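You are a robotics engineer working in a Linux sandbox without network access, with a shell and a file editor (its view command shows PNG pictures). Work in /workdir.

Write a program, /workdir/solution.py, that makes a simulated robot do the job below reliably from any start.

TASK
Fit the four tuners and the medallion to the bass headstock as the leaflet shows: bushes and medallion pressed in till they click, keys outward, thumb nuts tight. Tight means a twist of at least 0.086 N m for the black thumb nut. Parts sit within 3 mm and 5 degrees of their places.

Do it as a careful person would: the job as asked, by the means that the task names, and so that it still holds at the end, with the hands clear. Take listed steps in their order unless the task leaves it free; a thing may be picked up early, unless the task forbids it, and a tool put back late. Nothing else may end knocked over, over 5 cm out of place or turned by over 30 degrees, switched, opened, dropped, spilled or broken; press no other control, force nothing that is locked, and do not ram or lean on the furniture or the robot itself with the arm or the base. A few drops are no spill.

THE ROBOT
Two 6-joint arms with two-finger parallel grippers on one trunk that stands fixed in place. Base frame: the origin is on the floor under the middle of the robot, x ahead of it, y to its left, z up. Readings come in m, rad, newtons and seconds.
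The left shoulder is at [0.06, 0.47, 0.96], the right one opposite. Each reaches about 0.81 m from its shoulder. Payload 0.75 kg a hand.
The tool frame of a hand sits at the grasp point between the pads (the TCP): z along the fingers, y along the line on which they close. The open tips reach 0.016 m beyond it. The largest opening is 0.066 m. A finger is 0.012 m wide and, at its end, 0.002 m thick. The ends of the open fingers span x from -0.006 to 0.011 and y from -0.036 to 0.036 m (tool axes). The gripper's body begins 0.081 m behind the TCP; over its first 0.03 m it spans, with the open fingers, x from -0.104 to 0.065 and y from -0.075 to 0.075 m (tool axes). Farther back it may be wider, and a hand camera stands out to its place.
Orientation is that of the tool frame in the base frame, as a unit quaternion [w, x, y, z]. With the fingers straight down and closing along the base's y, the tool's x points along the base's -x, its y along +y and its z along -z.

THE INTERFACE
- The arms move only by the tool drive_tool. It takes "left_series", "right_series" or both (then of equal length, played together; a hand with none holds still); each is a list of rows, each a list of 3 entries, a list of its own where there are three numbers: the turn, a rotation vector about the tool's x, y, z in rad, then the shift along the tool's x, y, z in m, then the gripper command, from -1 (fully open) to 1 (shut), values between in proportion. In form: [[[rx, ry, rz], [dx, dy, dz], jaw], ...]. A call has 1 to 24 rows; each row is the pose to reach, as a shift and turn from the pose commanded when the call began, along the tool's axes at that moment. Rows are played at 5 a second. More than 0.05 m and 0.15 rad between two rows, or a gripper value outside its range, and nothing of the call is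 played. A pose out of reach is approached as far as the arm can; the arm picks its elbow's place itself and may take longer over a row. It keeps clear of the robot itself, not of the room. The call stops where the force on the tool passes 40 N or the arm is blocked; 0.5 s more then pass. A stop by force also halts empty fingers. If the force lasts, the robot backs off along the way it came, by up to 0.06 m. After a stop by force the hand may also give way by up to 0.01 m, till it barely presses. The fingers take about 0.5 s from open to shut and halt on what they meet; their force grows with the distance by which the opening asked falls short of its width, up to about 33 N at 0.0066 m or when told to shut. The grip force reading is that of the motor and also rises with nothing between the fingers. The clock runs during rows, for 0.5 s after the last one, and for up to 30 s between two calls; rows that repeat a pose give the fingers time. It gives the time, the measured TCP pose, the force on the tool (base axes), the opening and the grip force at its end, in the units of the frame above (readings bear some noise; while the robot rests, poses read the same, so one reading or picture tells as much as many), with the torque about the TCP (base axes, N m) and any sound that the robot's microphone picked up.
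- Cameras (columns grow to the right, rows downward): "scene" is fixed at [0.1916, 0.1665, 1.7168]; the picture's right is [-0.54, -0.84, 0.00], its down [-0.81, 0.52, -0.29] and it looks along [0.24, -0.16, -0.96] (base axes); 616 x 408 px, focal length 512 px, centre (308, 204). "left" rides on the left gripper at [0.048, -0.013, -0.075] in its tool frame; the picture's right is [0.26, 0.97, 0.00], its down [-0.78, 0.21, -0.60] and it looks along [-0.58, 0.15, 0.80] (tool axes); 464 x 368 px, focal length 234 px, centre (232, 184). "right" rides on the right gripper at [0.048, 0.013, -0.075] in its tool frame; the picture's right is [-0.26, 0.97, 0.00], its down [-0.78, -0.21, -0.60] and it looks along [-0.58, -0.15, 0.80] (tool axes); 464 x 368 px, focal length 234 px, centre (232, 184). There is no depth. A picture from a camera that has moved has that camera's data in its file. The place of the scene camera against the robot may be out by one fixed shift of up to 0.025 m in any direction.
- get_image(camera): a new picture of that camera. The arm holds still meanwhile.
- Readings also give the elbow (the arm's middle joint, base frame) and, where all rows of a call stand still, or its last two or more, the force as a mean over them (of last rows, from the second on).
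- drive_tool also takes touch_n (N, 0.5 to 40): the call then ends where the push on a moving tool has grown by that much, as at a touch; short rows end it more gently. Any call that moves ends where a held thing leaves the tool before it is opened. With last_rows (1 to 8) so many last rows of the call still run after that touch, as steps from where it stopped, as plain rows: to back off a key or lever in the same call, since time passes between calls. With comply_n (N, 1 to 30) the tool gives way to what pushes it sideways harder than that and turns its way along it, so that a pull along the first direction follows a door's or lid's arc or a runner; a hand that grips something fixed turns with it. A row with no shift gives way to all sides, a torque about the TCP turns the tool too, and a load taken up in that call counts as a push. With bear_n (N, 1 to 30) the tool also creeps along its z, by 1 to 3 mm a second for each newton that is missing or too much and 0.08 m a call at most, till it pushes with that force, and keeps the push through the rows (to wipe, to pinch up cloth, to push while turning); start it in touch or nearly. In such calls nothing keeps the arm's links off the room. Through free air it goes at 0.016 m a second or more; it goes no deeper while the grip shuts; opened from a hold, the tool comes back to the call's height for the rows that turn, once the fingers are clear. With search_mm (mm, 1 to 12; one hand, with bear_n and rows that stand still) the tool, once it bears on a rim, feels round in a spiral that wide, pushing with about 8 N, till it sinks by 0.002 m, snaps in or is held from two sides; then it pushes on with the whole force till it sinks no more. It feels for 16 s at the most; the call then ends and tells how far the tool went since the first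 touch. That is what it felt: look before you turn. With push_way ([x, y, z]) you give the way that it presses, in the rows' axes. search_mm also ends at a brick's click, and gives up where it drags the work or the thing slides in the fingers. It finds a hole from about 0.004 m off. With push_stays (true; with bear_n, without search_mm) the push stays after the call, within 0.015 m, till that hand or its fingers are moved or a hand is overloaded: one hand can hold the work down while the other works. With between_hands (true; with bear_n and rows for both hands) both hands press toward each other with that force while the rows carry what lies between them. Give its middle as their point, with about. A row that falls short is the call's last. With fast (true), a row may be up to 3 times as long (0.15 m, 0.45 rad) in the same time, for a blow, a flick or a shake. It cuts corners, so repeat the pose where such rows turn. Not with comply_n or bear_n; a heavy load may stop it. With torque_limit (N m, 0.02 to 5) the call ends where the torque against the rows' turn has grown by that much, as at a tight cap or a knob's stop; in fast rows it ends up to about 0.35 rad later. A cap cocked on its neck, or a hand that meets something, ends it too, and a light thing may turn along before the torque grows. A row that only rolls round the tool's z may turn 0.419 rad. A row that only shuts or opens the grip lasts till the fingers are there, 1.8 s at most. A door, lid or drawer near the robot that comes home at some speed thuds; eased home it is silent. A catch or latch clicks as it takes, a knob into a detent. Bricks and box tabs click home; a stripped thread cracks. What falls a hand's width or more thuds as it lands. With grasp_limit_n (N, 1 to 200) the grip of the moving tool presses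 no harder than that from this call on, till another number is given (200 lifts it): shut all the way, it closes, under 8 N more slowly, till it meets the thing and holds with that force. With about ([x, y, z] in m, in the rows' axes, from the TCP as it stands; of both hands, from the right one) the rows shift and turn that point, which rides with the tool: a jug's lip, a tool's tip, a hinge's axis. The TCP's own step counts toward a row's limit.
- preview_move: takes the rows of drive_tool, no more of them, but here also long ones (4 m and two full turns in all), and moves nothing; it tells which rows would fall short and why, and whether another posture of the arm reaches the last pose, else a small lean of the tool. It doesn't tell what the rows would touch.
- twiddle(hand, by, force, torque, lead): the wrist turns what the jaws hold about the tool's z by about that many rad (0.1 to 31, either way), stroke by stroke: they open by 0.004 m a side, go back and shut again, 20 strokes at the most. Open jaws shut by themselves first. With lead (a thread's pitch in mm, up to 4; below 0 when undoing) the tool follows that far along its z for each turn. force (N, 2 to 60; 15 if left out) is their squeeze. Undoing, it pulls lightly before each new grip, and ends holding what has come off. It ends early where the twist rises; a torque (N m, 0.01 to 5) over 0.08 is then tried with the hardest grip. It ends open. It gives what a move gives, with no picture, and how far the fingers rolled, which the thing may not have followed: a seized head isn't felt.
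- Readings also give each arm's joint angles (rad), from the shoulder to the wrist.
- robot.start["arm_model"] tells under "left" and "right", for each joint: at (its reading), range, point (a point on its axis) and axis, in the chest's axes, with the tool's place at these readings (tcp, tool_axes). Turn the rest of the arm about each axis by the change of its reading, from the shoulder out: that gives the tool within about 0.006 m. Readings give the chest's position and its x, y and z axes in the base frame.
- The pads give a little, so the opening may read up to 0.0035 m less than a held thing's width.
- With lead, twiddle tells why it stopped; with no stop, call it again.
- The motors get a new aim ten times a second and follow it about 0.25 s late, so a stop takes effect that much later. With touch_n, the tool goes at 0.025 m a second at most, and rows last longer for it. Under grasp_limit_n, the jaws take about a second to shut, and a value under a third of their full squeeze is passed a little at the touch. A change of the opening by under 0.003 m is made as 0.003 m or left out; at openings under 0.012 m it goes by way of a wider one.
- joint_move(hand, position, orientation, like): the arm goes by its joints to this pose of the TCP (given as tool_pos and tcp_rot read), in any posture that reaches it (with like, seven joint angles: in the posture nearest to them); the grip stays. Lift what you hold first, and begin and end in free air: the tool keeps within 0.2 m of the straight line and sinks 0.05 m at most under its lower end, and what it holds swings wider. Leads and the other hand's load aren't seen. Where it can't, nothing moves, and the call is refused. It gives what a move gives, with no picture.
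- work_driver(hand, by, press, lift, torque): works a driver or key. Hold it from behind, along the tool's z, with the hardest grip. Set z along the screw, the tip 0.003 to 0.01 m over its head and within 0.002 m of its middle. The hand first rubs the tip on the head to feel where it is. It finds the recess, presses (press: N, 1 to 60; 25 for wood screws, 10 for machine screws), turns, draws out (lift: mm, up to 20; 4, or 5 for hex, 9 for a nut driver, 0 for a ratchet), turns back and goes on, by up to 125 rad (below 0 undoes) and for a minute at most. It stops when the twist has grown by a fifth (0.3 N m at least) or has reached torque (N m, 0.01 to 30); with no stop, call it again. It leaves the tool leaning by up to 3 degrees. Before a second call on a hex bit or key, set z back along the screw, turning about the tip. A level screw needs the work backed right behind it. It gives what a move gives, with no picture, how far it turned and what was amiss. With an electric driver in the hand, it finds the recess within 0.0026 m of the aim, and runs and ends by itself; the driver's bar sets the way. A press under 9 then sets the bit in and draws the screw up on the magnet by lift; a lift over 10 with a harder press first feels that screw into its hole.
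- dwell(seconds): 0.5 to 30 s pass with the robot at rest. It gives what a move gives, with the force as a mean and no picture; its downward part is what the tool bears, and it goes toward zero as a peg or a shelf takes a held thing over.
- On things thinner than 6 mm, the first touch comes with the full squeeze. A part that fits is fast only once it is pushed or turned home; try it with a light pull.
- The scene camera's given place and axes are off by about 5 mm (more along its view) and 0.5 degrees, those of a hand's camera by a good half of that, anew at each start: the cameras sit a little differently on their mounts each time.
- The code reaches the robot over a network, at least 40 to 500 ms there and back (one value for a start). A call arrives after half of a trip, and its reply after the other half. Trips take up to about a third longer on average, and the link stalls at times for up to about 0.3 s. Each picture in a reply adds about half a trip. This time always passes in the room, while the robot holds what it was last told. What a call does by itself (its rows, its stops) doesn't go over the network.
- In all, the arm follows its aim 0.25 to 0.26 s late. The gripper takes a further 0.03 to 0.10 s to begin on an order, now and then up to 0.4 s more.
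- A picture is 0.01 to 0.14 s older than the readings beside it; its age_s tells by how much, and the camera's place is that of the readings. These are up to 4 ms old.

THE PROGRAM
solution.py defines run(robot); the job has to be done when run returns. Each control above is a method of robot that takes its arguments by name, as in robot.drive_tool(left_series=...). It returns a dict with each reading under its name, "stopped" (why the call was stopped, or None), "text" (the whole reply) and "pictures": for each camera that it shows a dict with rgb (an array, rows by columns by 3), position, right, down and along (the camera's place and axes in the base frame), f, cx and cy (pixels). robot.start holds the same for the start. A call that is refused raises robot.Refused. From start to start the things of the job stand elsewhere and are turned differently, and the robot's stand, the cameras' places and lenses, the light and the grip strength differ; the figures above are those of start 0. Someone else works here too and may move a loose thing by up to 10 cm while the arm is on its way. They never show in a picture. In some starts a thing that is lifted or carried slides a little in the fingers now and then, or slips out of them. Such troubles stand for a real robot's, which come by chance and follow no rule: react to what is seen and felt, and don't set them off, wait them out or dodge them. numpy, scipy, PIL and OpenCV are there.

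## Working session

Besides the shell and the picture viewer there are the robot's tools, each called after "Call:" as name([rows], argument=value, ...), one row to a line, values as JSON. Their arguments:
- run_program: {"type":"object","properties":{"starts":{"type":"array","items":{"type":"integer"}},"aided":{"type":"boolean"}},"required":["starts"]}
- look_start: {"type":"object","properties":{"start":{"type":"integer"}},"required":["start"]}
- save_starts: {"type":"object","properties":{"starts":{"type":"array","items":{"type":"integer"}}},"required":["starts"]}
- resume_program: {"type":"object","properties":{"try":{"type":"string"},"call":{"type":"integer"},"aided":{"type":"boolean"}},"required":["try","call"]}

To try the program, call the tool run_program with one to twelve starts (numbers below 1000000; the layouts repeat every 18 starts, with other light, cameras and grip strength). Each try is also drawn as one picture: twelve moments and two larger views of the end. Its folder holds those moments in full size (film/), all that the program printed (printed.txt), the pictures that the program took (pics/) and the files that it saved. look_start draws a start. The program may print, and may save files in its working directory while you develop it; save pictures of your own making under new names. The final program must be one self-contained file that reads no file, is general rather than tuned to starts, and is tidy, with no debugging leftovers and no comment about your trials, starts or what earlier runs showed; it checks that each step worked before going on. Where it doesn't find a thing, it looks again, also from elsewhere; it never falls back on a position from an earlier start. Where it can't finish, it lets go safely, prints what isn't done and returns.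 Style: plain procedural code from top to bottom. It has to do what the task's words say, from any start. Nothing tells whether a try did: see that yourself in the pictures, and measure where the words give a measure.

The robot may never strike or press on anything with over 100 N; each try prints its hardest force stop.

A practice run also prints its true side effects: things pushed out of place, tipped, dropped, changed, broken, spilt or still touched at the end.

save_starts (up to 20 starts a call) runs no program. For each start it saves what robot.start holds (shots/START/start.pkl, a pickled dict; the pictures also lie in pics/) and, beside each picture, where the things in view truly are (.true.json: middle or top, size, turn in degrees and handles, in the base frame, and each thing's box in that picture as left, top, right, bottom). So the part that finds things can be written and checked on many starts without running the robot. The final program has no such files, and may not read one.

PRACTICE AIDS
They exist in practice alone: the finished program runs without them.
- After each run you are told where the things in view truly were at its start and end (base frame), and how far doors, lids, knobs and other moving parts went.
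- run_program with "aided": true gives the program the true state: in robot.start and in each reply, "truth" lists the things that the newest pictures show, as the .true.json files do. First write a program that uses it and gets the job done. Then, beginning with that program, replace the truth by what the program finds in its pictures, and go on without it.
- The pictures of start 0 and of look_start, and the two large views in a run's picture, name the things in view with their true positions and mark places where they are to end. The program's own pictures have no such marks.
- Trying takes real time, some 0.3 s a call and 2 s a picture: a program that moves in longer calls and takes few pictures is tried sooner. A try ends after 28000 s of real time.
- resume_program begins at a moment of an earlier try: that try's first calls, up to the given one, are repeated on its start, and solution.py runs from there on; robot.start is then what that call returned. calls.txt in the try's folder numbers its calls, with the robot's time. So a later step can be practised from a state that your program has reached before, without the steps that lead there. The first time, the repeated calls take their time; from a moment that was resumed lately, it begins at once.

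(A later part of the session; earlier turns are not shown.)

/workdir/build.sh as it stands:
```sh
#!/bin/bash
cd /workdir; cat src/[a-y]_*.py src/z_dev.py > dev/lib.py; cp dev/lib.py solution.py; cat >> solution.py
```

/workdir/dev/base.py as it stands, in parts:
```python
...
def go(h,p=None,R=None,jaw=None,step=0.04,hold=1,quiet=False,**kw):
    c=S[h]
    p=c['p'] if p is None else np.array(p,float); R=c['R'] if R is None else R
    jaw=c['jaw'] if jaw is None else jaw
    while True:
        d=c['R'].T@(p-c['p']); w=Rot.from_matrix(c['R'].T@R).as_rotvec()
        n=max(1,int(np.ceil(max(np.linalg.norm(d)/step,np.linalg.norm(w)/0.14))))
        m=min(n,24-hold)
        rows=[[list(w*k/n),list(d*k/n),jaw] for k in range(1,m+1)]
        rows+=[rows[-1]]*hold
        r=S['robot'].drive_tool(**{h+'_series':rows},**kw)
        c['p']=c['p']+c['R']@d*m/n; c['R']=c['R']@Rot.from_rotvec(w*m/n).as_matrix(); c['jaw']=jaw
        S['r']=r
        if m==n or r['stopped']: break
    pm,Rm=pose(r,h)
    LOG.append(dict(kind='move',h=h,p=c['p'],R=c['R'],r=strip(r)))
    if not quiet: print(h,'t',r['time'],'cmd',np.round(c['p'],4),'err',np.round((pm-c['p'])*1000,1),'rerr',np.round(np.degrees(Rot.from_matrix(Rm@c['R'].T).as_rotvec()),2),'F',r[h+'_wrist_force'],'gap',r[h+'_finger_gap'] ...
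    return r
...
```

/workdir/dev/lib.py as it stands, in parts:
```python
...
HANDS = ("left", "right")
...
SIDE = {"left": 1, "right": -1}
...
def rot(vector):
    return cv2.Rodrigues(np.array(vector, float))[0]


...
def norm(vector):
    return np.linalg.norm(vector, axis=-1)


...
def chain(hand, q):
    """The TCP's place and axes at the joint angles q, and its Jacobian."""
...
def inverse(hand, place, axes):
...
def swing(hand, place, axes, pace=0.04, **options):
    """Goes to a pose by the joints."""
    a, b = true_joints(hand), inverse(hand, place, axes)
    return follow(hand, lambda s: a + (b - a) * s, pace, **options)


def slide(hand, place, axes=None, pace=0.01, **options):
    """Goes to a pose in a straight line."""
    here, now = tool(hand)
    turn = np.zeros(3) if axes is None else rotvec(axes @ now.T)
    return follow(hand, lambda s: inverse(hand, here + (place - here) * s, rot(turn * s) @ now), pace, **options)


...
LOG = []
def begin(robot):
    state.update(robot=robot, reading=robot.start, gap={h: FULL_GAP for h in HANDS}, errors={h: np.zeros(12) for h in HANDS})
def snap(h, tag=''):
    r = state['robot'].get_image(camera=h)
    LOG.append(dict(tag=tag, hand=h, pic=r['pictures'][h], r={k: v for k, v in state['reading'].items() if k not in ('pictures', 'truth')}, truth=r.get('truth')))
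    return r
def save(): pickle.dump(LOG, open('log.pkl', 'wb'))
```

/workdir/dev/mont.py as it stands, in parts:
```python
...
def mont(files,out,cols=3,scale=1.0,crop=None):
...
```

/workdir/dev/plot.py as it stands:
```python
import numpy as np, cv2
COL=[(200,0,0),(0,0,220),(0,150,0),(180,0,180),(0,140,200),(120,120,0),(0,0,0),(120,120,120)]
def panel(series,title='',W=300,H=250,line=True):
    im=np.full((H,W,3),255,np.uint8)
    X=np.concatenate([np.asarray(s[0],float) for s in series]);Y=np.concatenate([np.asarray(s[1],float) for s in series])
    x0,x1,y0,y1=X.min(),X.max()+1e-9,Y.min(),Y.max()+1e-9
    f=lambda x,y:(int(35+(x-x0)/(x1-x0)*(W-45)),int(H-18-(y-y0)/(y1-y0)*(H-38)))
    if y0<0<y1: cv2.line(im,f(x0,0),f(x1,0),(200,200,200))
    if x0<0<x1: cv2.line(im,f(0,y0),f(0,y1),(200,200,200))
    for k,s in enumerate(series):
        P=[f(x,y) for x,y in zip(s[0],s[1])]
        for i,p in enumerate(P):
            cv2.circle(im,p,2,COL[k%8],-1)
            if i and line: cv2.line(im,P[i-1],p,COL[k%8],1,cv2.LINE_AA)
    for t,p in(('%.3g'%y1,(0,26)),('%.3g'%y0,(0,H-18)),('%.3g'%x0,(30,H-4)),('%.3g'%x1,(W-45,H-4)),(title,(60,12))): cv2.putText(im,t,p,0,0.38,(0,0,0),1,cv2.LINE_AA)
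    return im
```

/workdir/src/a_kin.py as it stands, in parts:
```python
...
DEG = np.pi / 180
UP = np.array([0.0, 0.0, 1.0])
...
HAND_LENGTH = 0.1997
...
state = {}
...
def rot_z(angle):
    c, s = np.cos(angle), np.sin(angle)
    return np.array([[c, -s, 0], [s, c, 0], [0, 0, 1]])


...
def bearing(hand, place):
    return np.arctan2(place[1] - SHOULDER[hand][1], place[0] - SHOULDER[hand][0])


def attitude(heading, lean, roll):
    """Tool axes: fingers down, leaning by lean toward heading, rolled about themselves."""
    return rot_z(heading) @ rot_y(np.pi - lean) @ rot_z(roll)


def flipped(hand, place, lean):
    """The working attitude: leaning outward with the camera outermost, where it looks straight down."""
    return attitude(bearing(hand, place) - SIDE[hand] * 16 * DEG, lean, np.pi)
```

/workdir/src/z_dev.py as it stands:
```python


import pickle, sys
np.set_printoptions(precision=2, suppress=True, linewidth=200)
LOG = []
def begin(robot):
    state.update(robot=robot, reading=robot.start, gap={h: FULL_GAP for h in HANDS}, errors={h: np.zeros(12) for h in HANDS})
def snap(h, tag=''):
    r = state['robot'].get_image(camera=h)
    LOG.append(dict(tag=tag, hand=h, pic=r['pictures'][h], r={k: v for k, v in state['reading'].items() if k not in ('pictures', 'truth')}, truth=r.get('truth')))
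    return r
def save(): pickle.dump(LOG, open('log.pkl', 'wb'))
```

Call:
run_program(starts=[0,8])

```text
start 0: the program ran to its end; ended at 104 s after 114 calls; force stops 0; side effects: none; picture: runs/008_start0/film.png
truly, at the start (base frame, m): tuner plate middle [0.455, 0.162, 0.746], turned -78.0 degrees; geared string post middle [0.441, -0.069, 0.769], turned -90.0 degrees; tuner plate middle [0.424, 0.283, 0.746], turned -104.0 degrees; geared string post middle [0.441, -0.123, 0.769], turned -90.0 degrees; tuner plate middle [0.574, 0.18, 0.746], turned -75.0 degrees; geared string post middle [0.441, -0.177, 0.769], turned -90.0 degrees; tuner plate middle [0.565, 0.317, 0.746], turned -90.0 degrees; geared string post middle [0.441, -0.231, 0.769], turned -90.0 degrees; brass bush middle [0.361, 0.18, 0.757], turned -90.0 degrees; black thumb nut middle [0.361, -0.07, 0.766], turned -90.0 degrees; brass bush middle [0.371, 0.113, 0.757], turned -92.0 degrees; black thumb nut middle [0.361, -0.12, 0.766], turned -90.0 degrees; brass bush middle [0.35, 0.067, 0.757], turned -94.0 degrees; black thumb nut middle [0.361, -0.17, 0.766], turned -90.0 degrees; brass bush middle [0.361, 0.03, 0.757], turned -90.0 degrees; black thumb nut middle [0.361, -0.22, 0.766], turned -90.0 degrees
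truly, at the end (base frame, m): tuner plate middle [0.455, 0.162, 0.746], turned -78.0 degrees; geared string post middle [0.441, -0.069, 0.769], turned -90.0 degrees; tuner plate middle [0.424, 0.283, 0.746], turned -104.0 degrees; geared string post middle [0.441, -0.123, 0.769], turned -90.0 degrees; tuner plate middle [0.574, 0.18, 0.746], turned -75.0 degrees; geared string post middle [0.441, -0.177, 0.769], turned -90.0 degrees; tuner plate middle [0.565, 0.317, 0.746], turned -90.0 degrees; geared string post middle [0.441, -0.231, 0.769], turned -90.0 degrees; brass bush middle [0.361, 0.18, 0.757], turned -90.0 degrees; black thumb nut middle [0.361, -0.07, 0.766], turned -90.0 degrees; brass bush middle [0.371, 0.113, 0.757], turned -92.0 degrees; black thumb nut middle [0.361, -0.12, 0.766], turned -90.0 degrees; brass bush middle [0.35, 0.067, 0.757], turned -94.0 degrees; black thumb nut middle [0.361, -0.17, 0.766], turned -90.0 degrees; brass bush middle [0.361, 0.03, 0.757], turned -90.0 degrees; black thumb nut middle [0.361, -0.22, 0.766], turned -90.0 degrees

 down [1.13 0.3  3.82] [-0.08 -0.37 -0.17] [8.57 0.13 0.2 ]
 down [-1.42  0.14  0.63] [ 0.43  0.2  -0.21] [-0.71  0.03 -0.2 ]
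 down [-1.32  0.21  1.02] [ 0.41  0.18 -0.21] [-13.03  -0.15  -0.7 ]
 down [ 2.16 -0.01  4.59] [-0.32 -0.51 -0.12] [ 1.84 -0.08  2.1 ]
 down [-0.97  0.1  -2.22] [ 0.29  0.12 -0.15] [9.58 0.65 1.3 ]
swing [ 0.4   2.48 37.3 ] [ 0.49  0.07 -0.13] [ 9.53  0.8  -2.  ]
slide [ 2.49  1.06 26.49] [-0.7  -0.84  0.09] [0.14 0.15 2.4 ]
 nudge [ 0.49 -0.33 24.53] [-0.7  -0.35  0.21] [2.53 0.51 1.1 ]
 nudge [ 0.23 -0.42 24.33] [-0.71 -0.29  0.23] [ 3.54 -0.03  1.1 ]
 nudge [-0.6  -0.44 24.  ] [-0.6  -0.22  0.22] [3.31 0.32 0.5 ]
 nudge [-0.79 -0.49 23.81] [-0.61 -0.17  0.41] [ 1.43 -0.52 -0.2 ]
 nudge [-1.25 -0.45 23.67] [-0.48 -0.09  0.39] [-2.75 -0.16  0.6 ]
 nudge [-1.22 -0.1  23.48] [-0.41 -0.15  0.22] [-4.54  0.28  1.7 ]
 down [ 1.17  0.8  22.49] [-0.63 -0.77  0.24] [-1.82 -0.62  1.8 ]
 down [ 1.08  0.2  21.21] [-0.58 -0.71  0.38] [-3.07  0.96  1.6 ]
 down [-1.22  0.04 17.78] [ 0.08 -0.18  0.09] [-4.24  0.    0.4 ]
 down [-0.47 -0.69 16.09] [-0.07 -0.14  0.07] [-3.52 -0.4   1.6 ]
 down [ 0.93 -0.86 15.09] [-0.37 -0.37  0.09] [-1.73  0.93  2.4 ]
 down [-0.11  0.09 12.1 ] [-0.08 -0.35  0.23] [-4.09 -0.27  0.8 ]
 down [-0.93  0.04  9.38] [ 0.18 -0.09  0.29] [-3.45 -0.61  2.2 ]
 down [-0.84 -0.01  7.38] [ 0.23 -0.08  0.27] [-2.74 -0.72  2.5 ]
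swing [-3.6   1.83 37.31] [ 0.65 -0.12 -0.15] [-5.91 -0.33  0.8 ]
slide [ 1.87 -0.41 17.11] [-0.06  0.09  0.04] [-6.08 -0.94  2.1 ]
 nudge [ 2.6  -0.06 17.17] [-0.1  -0.15  0.22] [-3.81 -0.79  0.6 ]
 nudge [-1.21 -0.32 15.6 ] [0.88 0.57 0.18] [-6.14 -0.66  0.3 ]
 nudge [-0.91 -0.3  15.88] [0.84 0.54 0.2 ] [-6.88 -0.51  0.3 ]
 nudge [-0.7  -0.35 15.99] [0.85 0.48 0.11] [-6.14 -1.02  1.1 ]
 nudge [ 2.35  0.32 17.2 ] [ 0.23 -0.11  0.29] [-1.27  0.62  1.1 ]
 nudge [ 0.44  0.32 16.49] [0.72 0.11 0.07] [-1.47 -0.21  0.5 ]
 down [-0.46 -0.3  16.  ] [0.84 0.45 0.11] [-4.58 -0.15  0.6 ]
 down [-1.04 -0.61 13.4 ] [ 1.04  0.61 -0.03] [-6.35 -0.27  0.9 ]
 down [ 0.2  -0.16 11.9 ] [ 0.87  0.35 -0.06] [-5.72 -0.58  2.2 ]
 down [ 0.49 -0.2  10.18] [ 0.88  0.39 -0.03] [-4.8   0.24  2.  ]
 down [0.89 0.75 9.47] [ 0.99  0.06 -0.07] [-2.31 -0.36  1.6 ]
 down [0.75 0.24 8.21] [ 0.97  0.24 -0.05] [-4.46  0.74  0.5 ]
 down [ 0.78 -0.25  6.08] [ 1.01  0.32 -0.17] [-0.23 -0.69  2.6 ]
 down [-0.1   0.22  4.9 ] [ 1.3   0.4  -0.14] [1.33 0.18 3.3 ]
0.0659
0.0499
0.035
0.024
0.017
0.008
0.0
0.0659
0.0499
0.035
0.024
0.017
0.008
0.0

start 8: the program ran to its end; ended at 104 s after 114 calls; force stops 0; side effects: none; picture: runs/008_start8/film.png
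truly, at the start (base frame, m): tuner plate middle [0.454, 0.121, 0.746], turned -86.0 degrees; geared string post middle [0.441, -0.069, 0.769], turned -90.0 degrees; tuner plate middle [0.47, 0.325, 0.746], turned -85.0 degrees; geared string post middle [0.441, -0.123, 0.769], turned -90.0 degrees; tuner plate middle [0.569, 0.184, 0.746], turned -78.0 degrees; geared string post middle [0.441, -0.177, 0.769], turned -90.0 degrees; tuner plate middle [0.58, 0.338, 0.746], turned -94.0 degrees; geared string post middle [0.441, -0.231, 0.769], turned -90.0 degrees; brass bush middle [0.361, 0.18, 0.757], turned -90.0 degrees; black thumb nut middle [0.361, -0.07, 0.766], turned -90.0 degrees; brass bush middle [0.36, 0.115, 0.757], turned -75.0 degrees; black thumb nut middle [0.361, -0.12, 0.766], turned -90.0 degrees; brass bush middle [0.361, 0.08, 0.757], turned -90.0 degrees; black thumb nut middle [0.361, -0.17, 0.766], turned -90.0 degrees; brass bush middle [0.355, 0.015, 0.757], turned -95.0 degrees; black thumb nut middle [0.361, -0.22, 0.766], turned -90.0 degrees
truly, at the end (base frame, m): tuner plate middle [0.454, 0.121, 0.746], turned -86.0 degrees; geared string post middle [0.441, -0.069, 0.769], turned -90.0 degrees; tuner plate middle [0.47, 0.325, 0.746], turned -85.0 degrees; geared string post middle [0.441, -0.123, 0.769], turned -90.0 degrees; tuner plate middle [0.569, 0.184, 0.746], turned -78.0 degrees; geared string post middle [0.441, -0.177, 0.769], turned -90.0 degrees; tuner plate middle [0.58, 0.338, 0.746], turned -94.0 degrees; geared string post middle [0.441, -0.231, 0.769], turned -90.0 degrees; brass bush middle [0.361, 0.18, 0.757], turned -90.0 degrees; black thumb nut middle [0.361, -0.07, 0.766], turned -90.0 degrees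; brass bush middle [0.36, 0.115, 0.757], turned -75.0 degrees; black thumb nut middle [0.361, -0.12, 0.766], turned -90.0 degrees; brass bush middle [0.361, 0.08, 0.757], turned -90.0 degrees; black thumb nut middle [0.361, -0.17, 0.766], turned -90.0 degrees; brass bush middle [0.355, 0.015, 0.757], turned -95.0 degrees; black thumb nut middle [0.361, -0.22, 0.766], turned -90.0 degrees
[-0.51 -0.18  6.88] [ 0.68  0.8  -0.09] [3.99 0.68 0.1 ]
 down [-0.6  -0.25  6.89] [ 0.64  0.83 -0.09] [-2.85 -0.44 -0.4 ]
 down [ 2.17 -0.28  9.99] [ 0.13  0.24 -0.04] [1.84 0.06 2.2 ]
 down [-0.07  0.07  7.61] [ 0.65  0.75 -0.04] [-0.74 -0.82  1.  ]
 down [0.57 0.19 7.59] [ 0.55  0.6  -0.02] [2.84 0.3  2.2 ]
swing [-2.36  1.24 31.38] [0.74 0.61 0.11] [ 8.5  -0.29 -2.6 ]
slide [ 2.9   0.81 27.22] [-0.93 -1.03 -0.19] [0.9  0.67 3.1 ]
 nudge [ 0.05 -0.37 25.5 ] [-0.39 -0.45 -0.13] [-1.84  0.08  1.1 ]
 nudge [-0.37 -0.37 25.38] [-0.3  -0.39 -0.14] [-1.13 -0.18  0.9 ]
 nudge [-0.54 -0.38 25.18] [-0.26 -0.34 -0.14] [-3.66 -0.54  0.7 ]
 nudge [ 0.71 -0.41 25.1 ] [-0.54 -0.62 -0.13] [ 1.29 -0.38  2.4 ]
 nudge [ 0.63 -0.17 24.91] [-0.46 -0.67 -0.07] [0.26 0.57 1.4 ]
 nudge [ 0.5  -0.18 24.81] [-0.44 -0.66 -0.07] [ 0.72 -0.54  0.  ]
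 down [-1.43 -0.24 23.47] [-0.02 -0.23 -0.08] [-3.27  0.6   2.1 ]
 down [-0.53  0.32 21.99] [ 0.07 -0.49 -0.04] [-1.21  0.17  2.3 ]
 down [ 0.11  0.27 20.22] [ 0.02 -0.55 -0.05] [-2.01  0.93  2.8 ]
 down [ 0.3  -0.14 19.37] [-0.11 -0.48  0.08] [ 0.58 -0.55  3.5 ]
 down [ 0.97 -0.28 17.48] [-0.21 -0.59  0.  ] [1.34 0.26 2.5 ]
 down [-0.3  -0.31 14.59] [ 0.2  -0.24 -0.02] [-0.66  0.62  2.1 ]
 down [-0.99 -0.34 12.9 ] [ 0.33 -0.09 -0.01] [-1.7   0.09  2.3 ]
 down [-1.87  0.07  9.08] [ 0.74  0.18 -0.04] [-3.99  0.72  3.2 ]
swing [-3.33  1.46 38.1 ] [ 0.76 -0.13  0.06] [-6.61 -0.46  2.6 ]
slide [ 3.94 -0.45 18.61] [-0.45 -0.44 -0.34] [-2.86 -0.47  2.  ]
 nudge [ 1.8  -0.57 17.6 ] [ 0.03  0.02 -0.29] [0.06 0.08 0.4 ]
 nudge [-1.44 -0.9  16.  ] [ 0.84  0.55 -0.53] [-1.25 -0.24  0.6 ]
 nudge [ 0.04  0.59 16.52] [ 0.71  0.07 -0.3 ] [-0.02  0.5   0.7 ]
 nudge [-0.09  0.56 16.42] [ 0.72  0.08 -0.3 ] [0.03 0.58 1.1 ]
 nudge [-0.14  0.56 16.32] [ 0.71  0.07 -0.29] [-0.42 -0.08  0.8 ]
 nudge [ 0.   -0.98 16.42] [ 0.41  0.43 -0.31] [-2.48 -0.97  1.6 ]
 down [ 0.07  0.05 16.23] [ 0.63  0.13 -0.35] [-3.13  0.2   1.8 ]
 down [ 0.01  0.25 14.91] [ 0.71  0.12 -0.35] [-1.49  0.29  2.4 ]
 down [ 0.16  0.48 12.41] [ 0.77  0.13 -0.3 ] [-1.34 -0.54  3.3 ]
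 down [-0.2   0.35  9.61] [ 0.92  0.29 -0.26] [-5.02 -0.45  0.9 ]
 down [-0.33  0.23  8.28] [ 1.    0.42 -0.25] [-1.81 -0.7   3.4 ]
 down [ 2.12 -0.62  7.7 ] [ 0.28  0.26 -0.13] [1.5  0.07 2.8 ]
 down [ 0.32 -1.09  5.37] [ 0.69  0.59 -0.28] [-3.11 -0.3   0.9 ]
 down [-0.04 -0.73  4.81] [ 0.87  0.54 -0.34] [1.17 0.29 3.  ]
0.066
0.0499
0.0349
0.024
0.0169
0.0079
0.0
0.066
0.0499
0.0349
0.024
0.0169
0.0079
0.0
```

```bash
cd /workdir; ./build.sh <<'E'
def run(robot):
    begin(robot)
    swing('right', np.array([0.3,-0.33,1.0]), attitude(0.5,0,0))
    h='left'
    p=np.array([0.45,0.15,0.95]);swing(h,p,flipped(h,p,10*DEG))
    p=np.array([0.53,0.06,0.86]);R=flipped(h,p,20*DEG);A=rot_z(bearing(h,p))
    swing(h,p+UP*0.02,R,rest=1);slide(h,p,R)
    state['reading']=robot.dwell(seconds=30)
    z=[0,0,0]
    def do(rows,**k):
        state['reading']=robot.drive_tool(left_series=[[list(a),list(b),-1] for a,b in rows],**k);snap(h);del LOG[-1]['pic']['rgb']
    ax=R.T@-A[:,1];W=[0,0,-HAND_LENGTH]
    for k in range(5): do([(z,z)])
    for s in [1]*20+[-1]*20: do([(ax*0.0015*s,z)],about=W)
    for s in [1,-1]*8: do([(ax*0.015*s,z)],about=W)
    for s in [1,-1]*8: do([([0,0,0.02*s],z)])
    for s in [1,-1]*4: do([([0,0,0.004*s],z)])
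    for s in [1]*12: do([([0,0,0.002*s],z)])
    save()
E
```

```text
(no output)
```

Call:
run_program(starts=[0])

```text
start 0: the program ran to its end; ended at 132 s after 199 calls; force stops 0; side effects: none; picture: runs/009_start0/film.png
truly, at the start (base frame, m): tuner plate middle [0.455, 0.162, 0.746], turned -78.0 degrees; geared string post middle [0.441, -0.069, 0.769], turned -90.0 degrees; tuner plate middle [0.424, 0.283, 0.746], turned -104.0 degrees; geared string post middle [0.441, -0.123, 0.769], turned -90.0 degrees; tuner plate middle [0.574, 0.18, 0.746], turned -75.0 degrees; geared string post middle [0.441, -0.177, 0.769], turned -90.0 degrees; tuner plate middle [0.565, 0.317, 0.746], turned -90.0 degrees; geared string post middle [0.441, -0.231, 0.769], turned -90.0 degrees; brass bush middle [0.361, 0.18, 0.757], turned -90.0 degrees; black thumb nut middle [0.361, -0.07, 0.766], turned -90.0 degrees; brass bush middle [0.371, 0.113, 0.757], turned -92.0 degrees; black thumb nut middle [0.361, -0.12, 0.766], turned -90.0 degrees; brass bush middle [0.35, 0.067, 0.757], turned -94.0 degrees; black thumb nut middle [0.361, -0.17, 0.766], turned -90.0 degrees; brass bush middle [0.361, 0.03, 0.757], turned -90.0 degrees; black thumb nut middle [0.361, -0.22, 0.766], turned -90.0 degrees
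truly, at the end (base frame, m): tuner plate middle [0.455, 0.162, 0.746], turned -78.0 degrees; geared string post middle [0.441, -0.069, 0.769], turned -90.0 degrees; tuner plate middle [0.424, 0.283, 0.746], turned -104.0 degrees; geared string post middle [0.441, -0.123, 0.769], turned -90.0 degrees; tuner plate middle [0.574, 0.18, 0.746], turned -75.0 degrees; geared string post middle [0.441, -0.177, 0.769], turned -90.0 degrees; tuner plate middle [0.565, 0.317, 0.746], turned -90.0 degrees; geared string post middle [0.441, -0.231, 0.769], turned -90.0 degrees; brass bush middle [0.361, 0.18, 0.757], turned -90.0 degrees; black thumb nut middle [0.361, -0.07, 0.766], turned -90.0 degrees; brass bush middle [0.371, 0.113, 0.757], turned -92.0 degrees; black thumb nut middle [0.361, -0.12, 0.766], turned -90.0 degrees; brass bush middle [0.35, 0.067, 0.757], turned -94.0 degrees; black thumb nut middle [0.361, -0.17, 0.766], turned -90.0 degrees; brass bush middle [0.361, 0.03, 0.757], turned -90.0 degrees; black thumb nut middle [0.361, -0.22, 0.766], turned -90.0 degrees
```

```bash
cd /workdir/dev; cat > fr4.py <<'E'
from lib import *
from plot import panel
from mont import mont
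B=pickle.load(open(f'/workdir/runs/{sys.argv[1]}/log.pkl','rb'));h='left';n=len(B)
Rs=[Rotation.from_quat(np.roll(e['r'][h+'_tcp_rot'],-1)).as_matrix() for e in B];Ms=[np.array([e['pic'][k] for k in('right','down','along')]).T for e in B]
M0=Rotation.from_matrix([R.T@M for R,M in zip(Rs,Ms)]).mean().as_matrix()
p=np.array([e['r'][h+'_tool_pos'] for e in B]);q=np.array([inverse(h,a,M@M0.T) for a,M in zip(p,Ms)])
print(M0.round(4).tolist(),np.mean([R.T@(e['pic']['position']-a) for R,e,a in zip(Rs,B,p)],0)*1e3)
tau=np.array([chain(h,x)[2].T@np.r_[e['r'][h+'_wrist_force'],e['r'][h+'_ft_torque']] for x,e in zip(q,B)])
P=[];t=np.arange(n);A=rot_z(bearing(h,p[0]))
for j in range(6): P+=[panel([(t,(q[:,j]-q[0,j])*1e3)],f'q{j}',W=650,H=150),panel([(t,tau[:,j])],f'tau{j}',W=650,H=150)]
for j in range(3): P.append(panel([(t,((p-p[0])@A)[:,j]*1e3)],'rtz'[j],W=650,H=150))
mont(P,'/workdir/v/m.png',2)
E
python3 fr4.py 009_start0
```

```text
[[0.2546, -0.7764, -0.5766], [0.9671, 0.2037, 0.1526], [-0.001, -0.5964, 0.8027]] [ 47.93 -12.43 -75.05]
```

View /workdir/v/m.png

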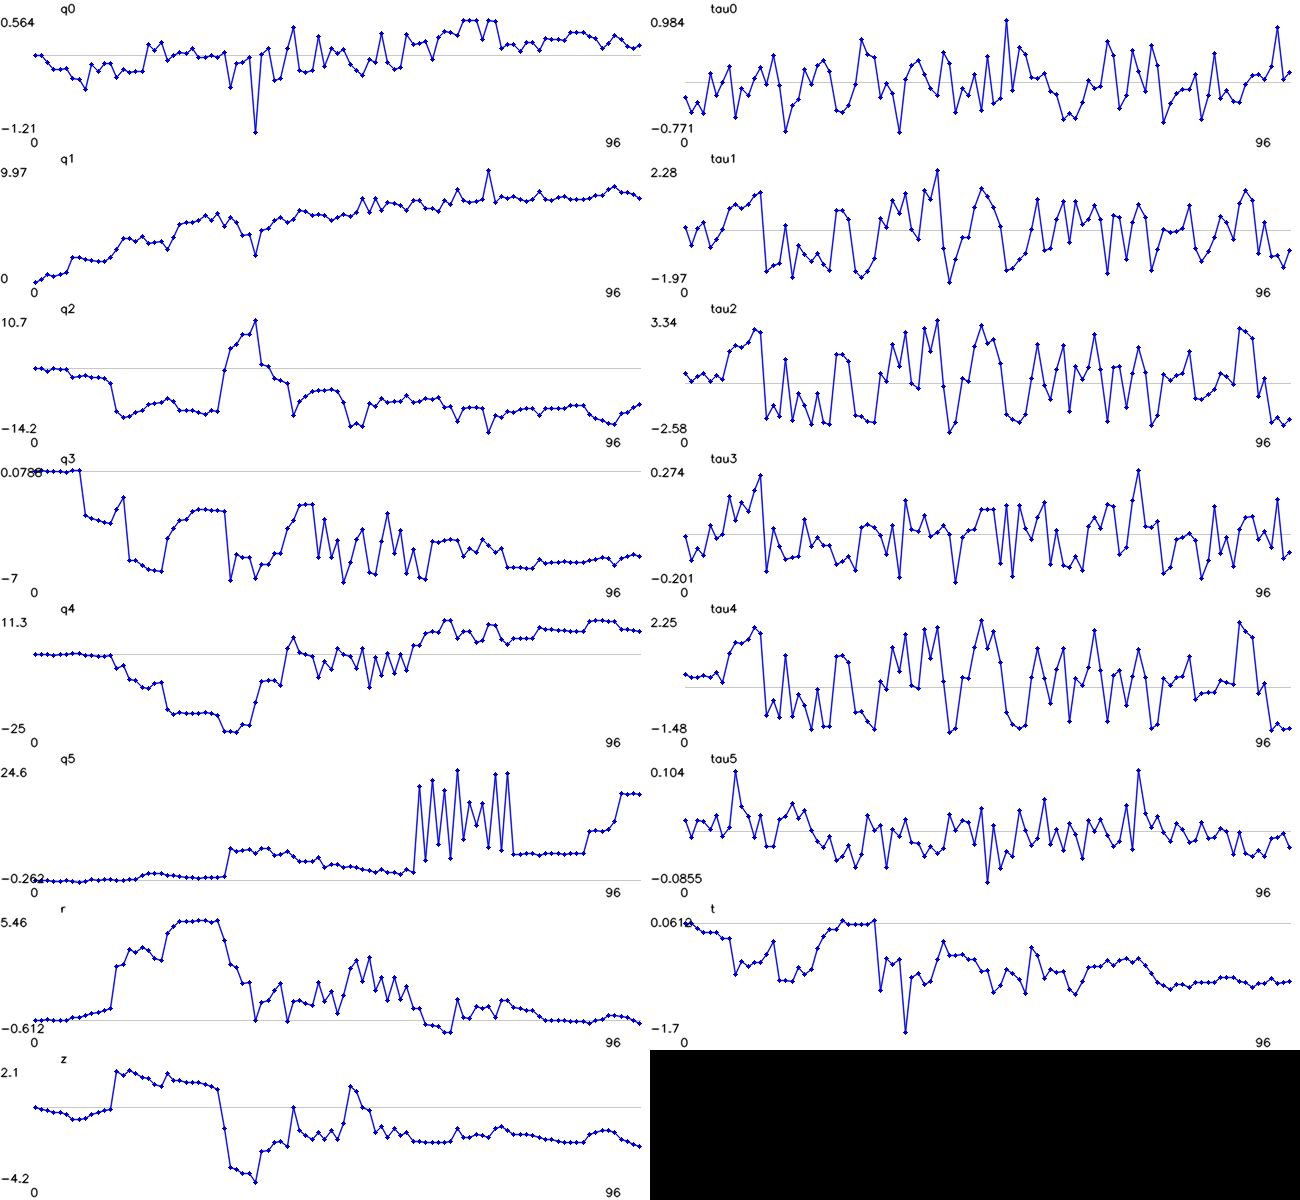

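```bash
cd /workdir/dev; python3 - <<'E'
from lib import *
from mont import mont
L=pickle.load(open('../runs/008_start0/log.pkl','rb'))
ims=[]
for k in (0,2,4,6):
    im=((L[k]['pic']['rgb'][...,::-1]/255.)**0.55*255).astype(np.uint8);im=cv2.resize(im,None,fx=1.5,fy=1.5,interpolation=cv2.INTER_CUBIC)
    for x in range(0,464,50):
        for y in range(0,368,50): cv2.circle(im,(int(x*1.5),int(y*1.5)),2 if x%100==0 and y%100==0 else 1,(0,255,0),-1)
    ims.append(im)
mont(ims,'/workdir/v/m.png',2)
E
```

```text
(no output)
```

View /workdir/v/m.png

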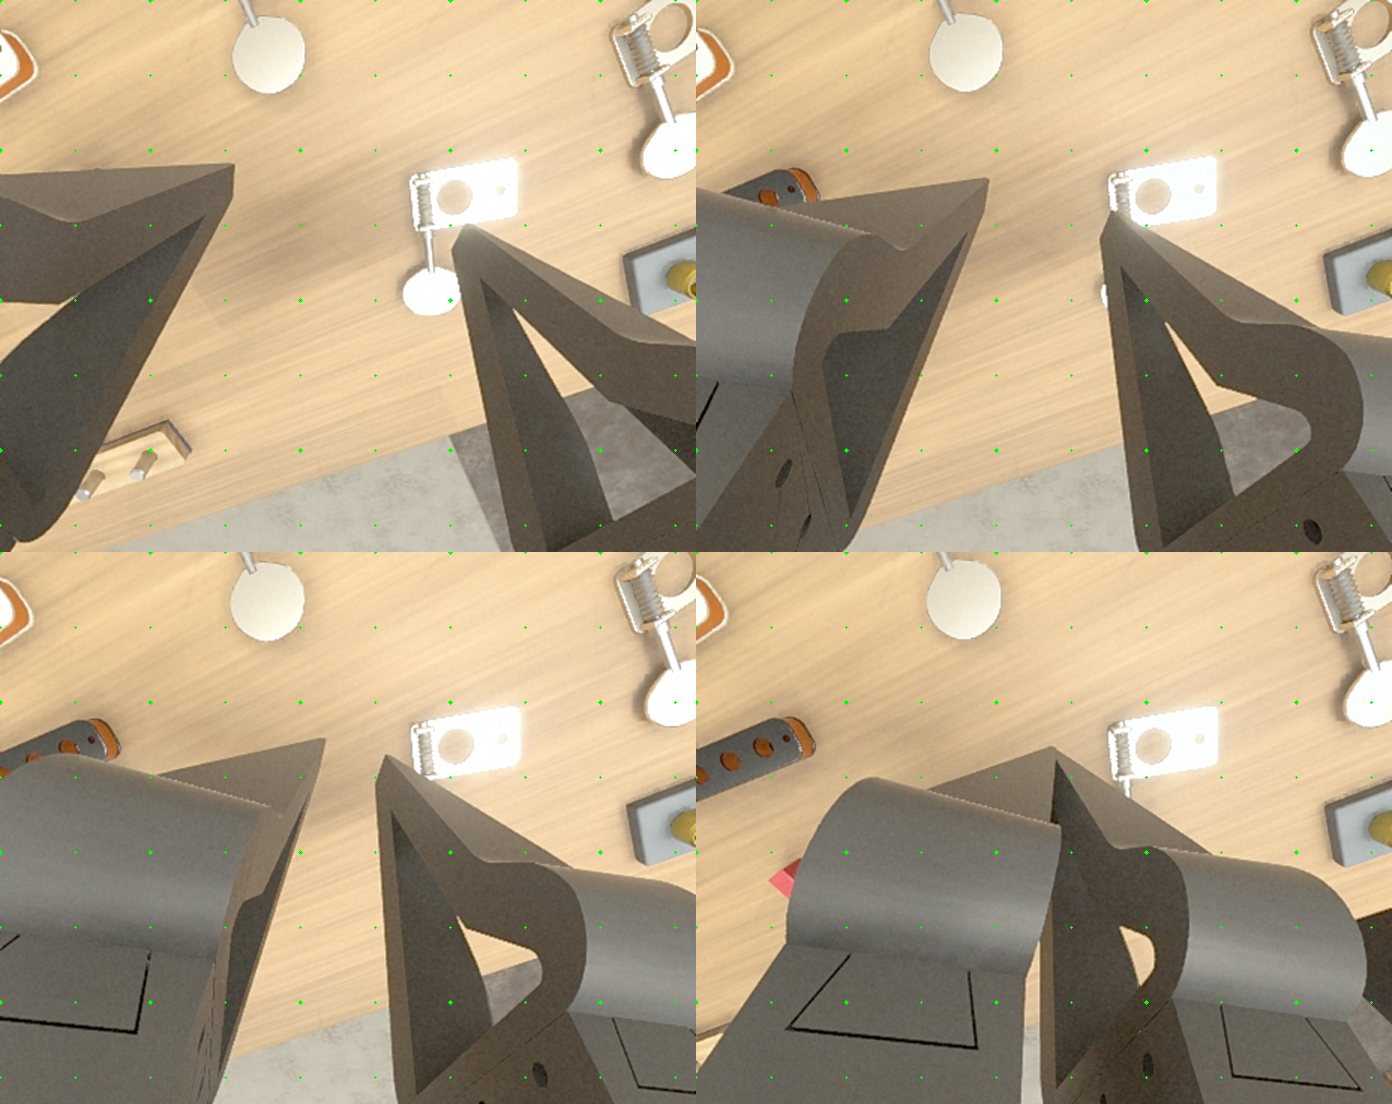

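```bash
cd /workdir/dev; cat > fg1.py <<'E'
from lib import *
M0=np.array([[0.2546, -0.7764, -0.5766], [0.9671, 0.2037, 0.1526], [-0.001, -0.5964, 0.8027]])
M=rot(np.radians([-0.1163,-0.0719,-0.0189]))@M0;C=np.array([46.5,-12.8,-72.8])
def ray(u,v): d=M@[(u/1.5-232)/234.5,(v/1.5-184)/234.5,1];return d/norm(d)
def tri(name,obs):
    A=np.zeros((3,3));b=np.zeros(3);R=[]
    for side,g,u,v in obs:
        d=ray(u,v)*[1,side,1];c=C*[1,side,1]-[0,g/2,0];P=np.eye(3)-np.outer(d,d);A+=P;b+=P@c;R.append((P,c))
    x=np.linalg.solve(A,b);print(name,x,np.array([norm(P@(x-c)) for P,c in R]))
tri('apex',[(1,66,467,224),(1,35,416,211),(1,17,387,203),(-1,66,234,164),(-1,35,293,179),(-1,17,325,186)])
tri('corner2',[(1,66,453,247),(1,35,404,238),(1,17,376,234),(-1,66,233,195),(-1,35,289,209)])
tri('window tip',[(1,66,480,275),(1,35,425,264),(1,17,392,256),(-1,66,205,214),(-1,35,270,232)])
tri('window low',[(1,35,467,546),(1,17,416,543),(1,0,362,536),(-1,66,38,505),(-1,35,155,520)])
tri('bulge in',[(-1,35,172,233),(-1,17,280,255),(-1,0,364,274)])
tri('bulge out',[(-1,17,60,202),(-1,0,175,226)])
tri('bulge low in',[(-1,35,97,392),(-1,17,230,407),(-1,0,332,424),(1,0,478,447),(1,17,566,458),(1,35,644,472)])
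tri('bulge low out',[(-1,0,90,392),(1,0,659,468)])
tri('knee',[(-1,66,70,221),(-1,35,208,251),(1,66,635,338),(1,35,540,321),(1,17,485,310),(1,0,422,297)])
tri('label',[(-1,17,137,481),(-1,0,281,496),(1,0,538,524),(1,17,637,539)])
# inner edge on plane y=0
for side,g,pts in((1,66,[(453,247),(483,400),(513,552)]),(1,35,[(422,400),(440,552)]),(1,17,[(385,400),(394,552)]),(-1,66,[(233,195),(150,355),(70,510)])):
    for u,v in pts:
        d=ray(u,v);print(side,g,C+d*(side*g/2-C[1])/d[1])
E
python3 fg1.py
```

```text
apex [ 8.2   0.38 18.63] [0.43 0.36 0.06 0.23 0.17 0.4 ]
corner2 [-0.8  -0.04 18.18] [0.42 0.35 1.03 0.56 0.32]
window tip [1.37 2.47 2.09] [0.31 0.04 0.17 0.2  0.63]
window low [-16.92   6.88 -52.91] [0.07 0.16 0.62 0.39 0.41]
bulge in [ 27.76   6.04 -45.86] [0.15 0.31 0.17]
bulge out [ 29.61  22.76 -47.55] [0.03 0.03]
bulge low in [ 19.24   7.11 -56.52] [0.72 0.3  0.16 0.47 0.07 0.28]
bulge low out [ 19.83  25.6  -56.74] [0.18 0.18]
knee [ 19.71   5.41 -36.54] [0.38 0.39 0.3  0.26 0.19 0.71]
label [ 18.81  10.78 -62.24] [0.7  0.4  0.47 0.28]
1 66 [-0.5  33.   18.52]
1 66 [-11.28  33.   -27.55]
1 66 [-17.18  33.   -53.02]
1 35 [ -9.77  17.5  -31.13]
1 35 [-13.38  17.5  -55.04]
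1 17 [ -7.08   8.5  -34.4 ]
1 17 [ -9.31   8.5  -56.71]
-1 66 [ -0.24 -33.    18.32]
-1 66 [ -6.01 -33.   -33.56]
-1 66 [ -8.57 -33.   -55.53]
```

```bash
cd /workdir/dev; cat > fg2.py <<'E'
from lib import *
from scipy.optimize import least_squares
from mont import mont
import itertools
def nominal(h):
    C=np.array([48.,-12.8*SIDE[h],-75]);a=np.array([-0.5766,0.1545*SIDE[h],0.8023]);r=np.cross(a,[0,0,1]);r/=norm(r);a/=norm(a);return C,np.array([r,np.cross(a,r),a]).T
print(nominal('left'),nominal('right'))
S=[]
for run in('008_start0','008_start8'):
    L=pickle.load(open(f'../runs/{run}/log.pkl','rb'))
    for h in HANDS: S.append((h,[dict(g=e['r'][h+'_finger_gap']*1e3,rgb=e['pic']['rgb'],im=cv2.GaussianBlur(e['pic']['rgb'][...,0].astype(np.float32),(0,0),0.7)) for e in L if e['hand']==h][:6]))
G0=np.array([[8.04,0.4,15.8],[19.5,5.4,-39], [8.04,2,15.8],[19.5,20,-39], [-1.1,0,15.6],[-17,4,-55], [8.04,0,15.8],[-1.1,0,15.6],[28,6,-48.5],[28,23,-48.5]])
IN=np.array([3.,4,-15])
def proj(P,C,M): q=(P-C)@M;return q[...,:2]/q[...,2:]*234.5+[232,184]
def cam(h,x): C,M=nominal(h);return C+x[:3],rot(x[3:]*DEG)@M
def pts(G,g):
    P=[];T=[];I=[];K=[]
    for s in(1,-1):
        for k,(lo,hi,n) in ((1,(0.05,0.6,16)),(2,(0.05,0.9,24)),(3,(0.25,0.75,4)),(4,(0.3,0.8,6))):
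            a,b=(G[2*k:2*k+2]+[0,g/2,0])*[1,s,1];t=np.linspace(lo,hi,n)[:,None];P.append(a+(b-a)*t);T.append(np.tile((b-a)/norm(b-a),(n,1)));I.append(np.tile(((IN if k<4 else np.array([20,14,-55]))+[0,g/2,0])*[1,s,1],(n,1)));K+=[k]*n
    return np.vstack(P),np.vstack(T),np.vstack(I),np.array(K)
def normals(G,e,c):
    P,T,I,K=pts(G,e['g']);u=proj(P,*c);t=proj(P+T*.1,*c)-u;n=t@[[0,1],[-1,0]]/norm(t)[:,None];n*=np.sign(np.sum(n*(u-proj(I,*c)),1))[:,None];return u,n
def samp(im,g): g=(g-.5).astype(np.float32);return cv2.remap(im,g[...,0],g[...,1],cv2.INTER_CUBIC,borderMode=cv2.BORDER_REPLICATE)
def edges(G,e,c,W):
    u,n=normals(G,e,c);s=np.arange(-W-1,W+1.01,.25);pr=samp(e['im'],u[:,None]+n[:,None]*s[:,None])
    sc=pr[:,6:]-pr[:,:-6];k=(sc*(pr[:,:-6]<130))[:,1:-1].argmax(1)+1;i=np.arange(len(k));a,b,c=sc[i,k-1],sc[i,k],sc[i,k+1]
    d=s[k+3]+0.125*(a-c)/np.minimum(a-2*b+c,-1e-9);ok=(b>=a)&(b>=c)&(b>30)&(u.min(1)>3)&(u[:,0]<460)&(u[:,1]<364)
    return u+n*d[:,None],n,ok
X=np.array([[-1.7,0,-.3,0,0,0],[0,4,1,0,0,0],[0,1.4,-2,0,0,0],[-2.7,-1.6,3,0,0,0.]]);G=G0.copy()
for W in(14,8,4,2,2):
    for (h,L),x in zip(S,X):
        for e in L: e['o']=edges(G,e,cam(h,x),W)
    def res(v):
        X=v[:24].reshape(4,6);G=v[24:].reshape(-1,3);r=[X[:,:3].ravel()/10,X[:,3:].ravel()/0.3,(G-G0).ravel()/10,[(G[6,2]+G[7,2]-31.6)*50,(G[2,0]+G[4,0]-6.9)*50,X[:,4].mean()*100]]
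        for (h,L),x in zip(S,X):
            for e in L:
                u,n,ok=e['o'];e['res']=np.sum((proj(pts(G,e['g'])[0],*cam(h,x))-u)*n,1);r.append(e['res'][ok])
        return np.concatenate(r)
    s=least_squares(res,np.r_[X.ravel(),G.ravel()],loss='cauchy',f_scale=W/6,max_nfev=15);X=s.x[:24].reshape(4,6);G=s.x[24:].reshape(-1,3);print(W,len(s.fun),np.median(abs(s.fun)))
print(X);print(G.round(2).tolist())
K=pts(G,0)[3]
for k in(1,2,3,4): print(k,np.median(abs(np.concatenate([e['res'][e['o'][2]&(K==k)] for h,L in S for e in L]))))
ims=[]
for i,j in((0,0),(0,4),(1,2),(3,4)):
    h,L=S[i];e=L[j];im=e['rgb'][...,::-1].copy()
    for u,ok in zip(normals(G,e,cam(h,X[i]))[0],e['o'][2]): cv2.circle(im,(int(u[0]),int(u[1])),1,(0,255,0) if ok else (0,0,255),-1)
    ims.append(im)
mont(ims,'/workdir/v/m.png',2)
E
python3 fg2.py
```

```text
(array([ 48. , -12.8, -75. ]), array([[ 0.26, -0.77, -0.58],
       [ 0.97,  0.21,  0.15],
       [-0.  , -0.6 ,  0.8 ]])) (array([ 48. ,  12.8, -75. ]), array([[-0.26, -0.77, -0.58],
       [ 0.97, -0.21, -0.15],
       [ 0.  , -0.6 ,  0.8 ]]))
14 2083 0.17719096558495062
8 2028 0.1538403781258621
4 1962 0.15852962382131644
2 1938 0.16087115788208578
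2 1944 0.1575136854055844
[[-1.2  -0.3  -0.9  -0.27 -0.05  0.01]
 [-0.24  4.39  3.05 -0.02  0.12  0.02]
 [-0.15  1.13 -0.52 -0.24 -0.05  0.06]
 [-2.71 -1.55  5.05  0.21 -0.01  0.11]]
[[8.04, 0.4, 15.8], [19.5, 5.4, -39.0], [8.24, 2.2, 15.92], [19.47, 25.77, -38.78], [-1.34, 0.03, 15.08], [-26.8, 7.16, -53.86], [8.07, 0.04, 15.99], [-1.01, 0.03, 15.61], [27.58, 6.83, -50.46], [19.41, 21.62, -34.88]]
1 0.15659230418132974
2 0.1607204096800881
3 0.16850226015077896
4 0.3200524727787442
```

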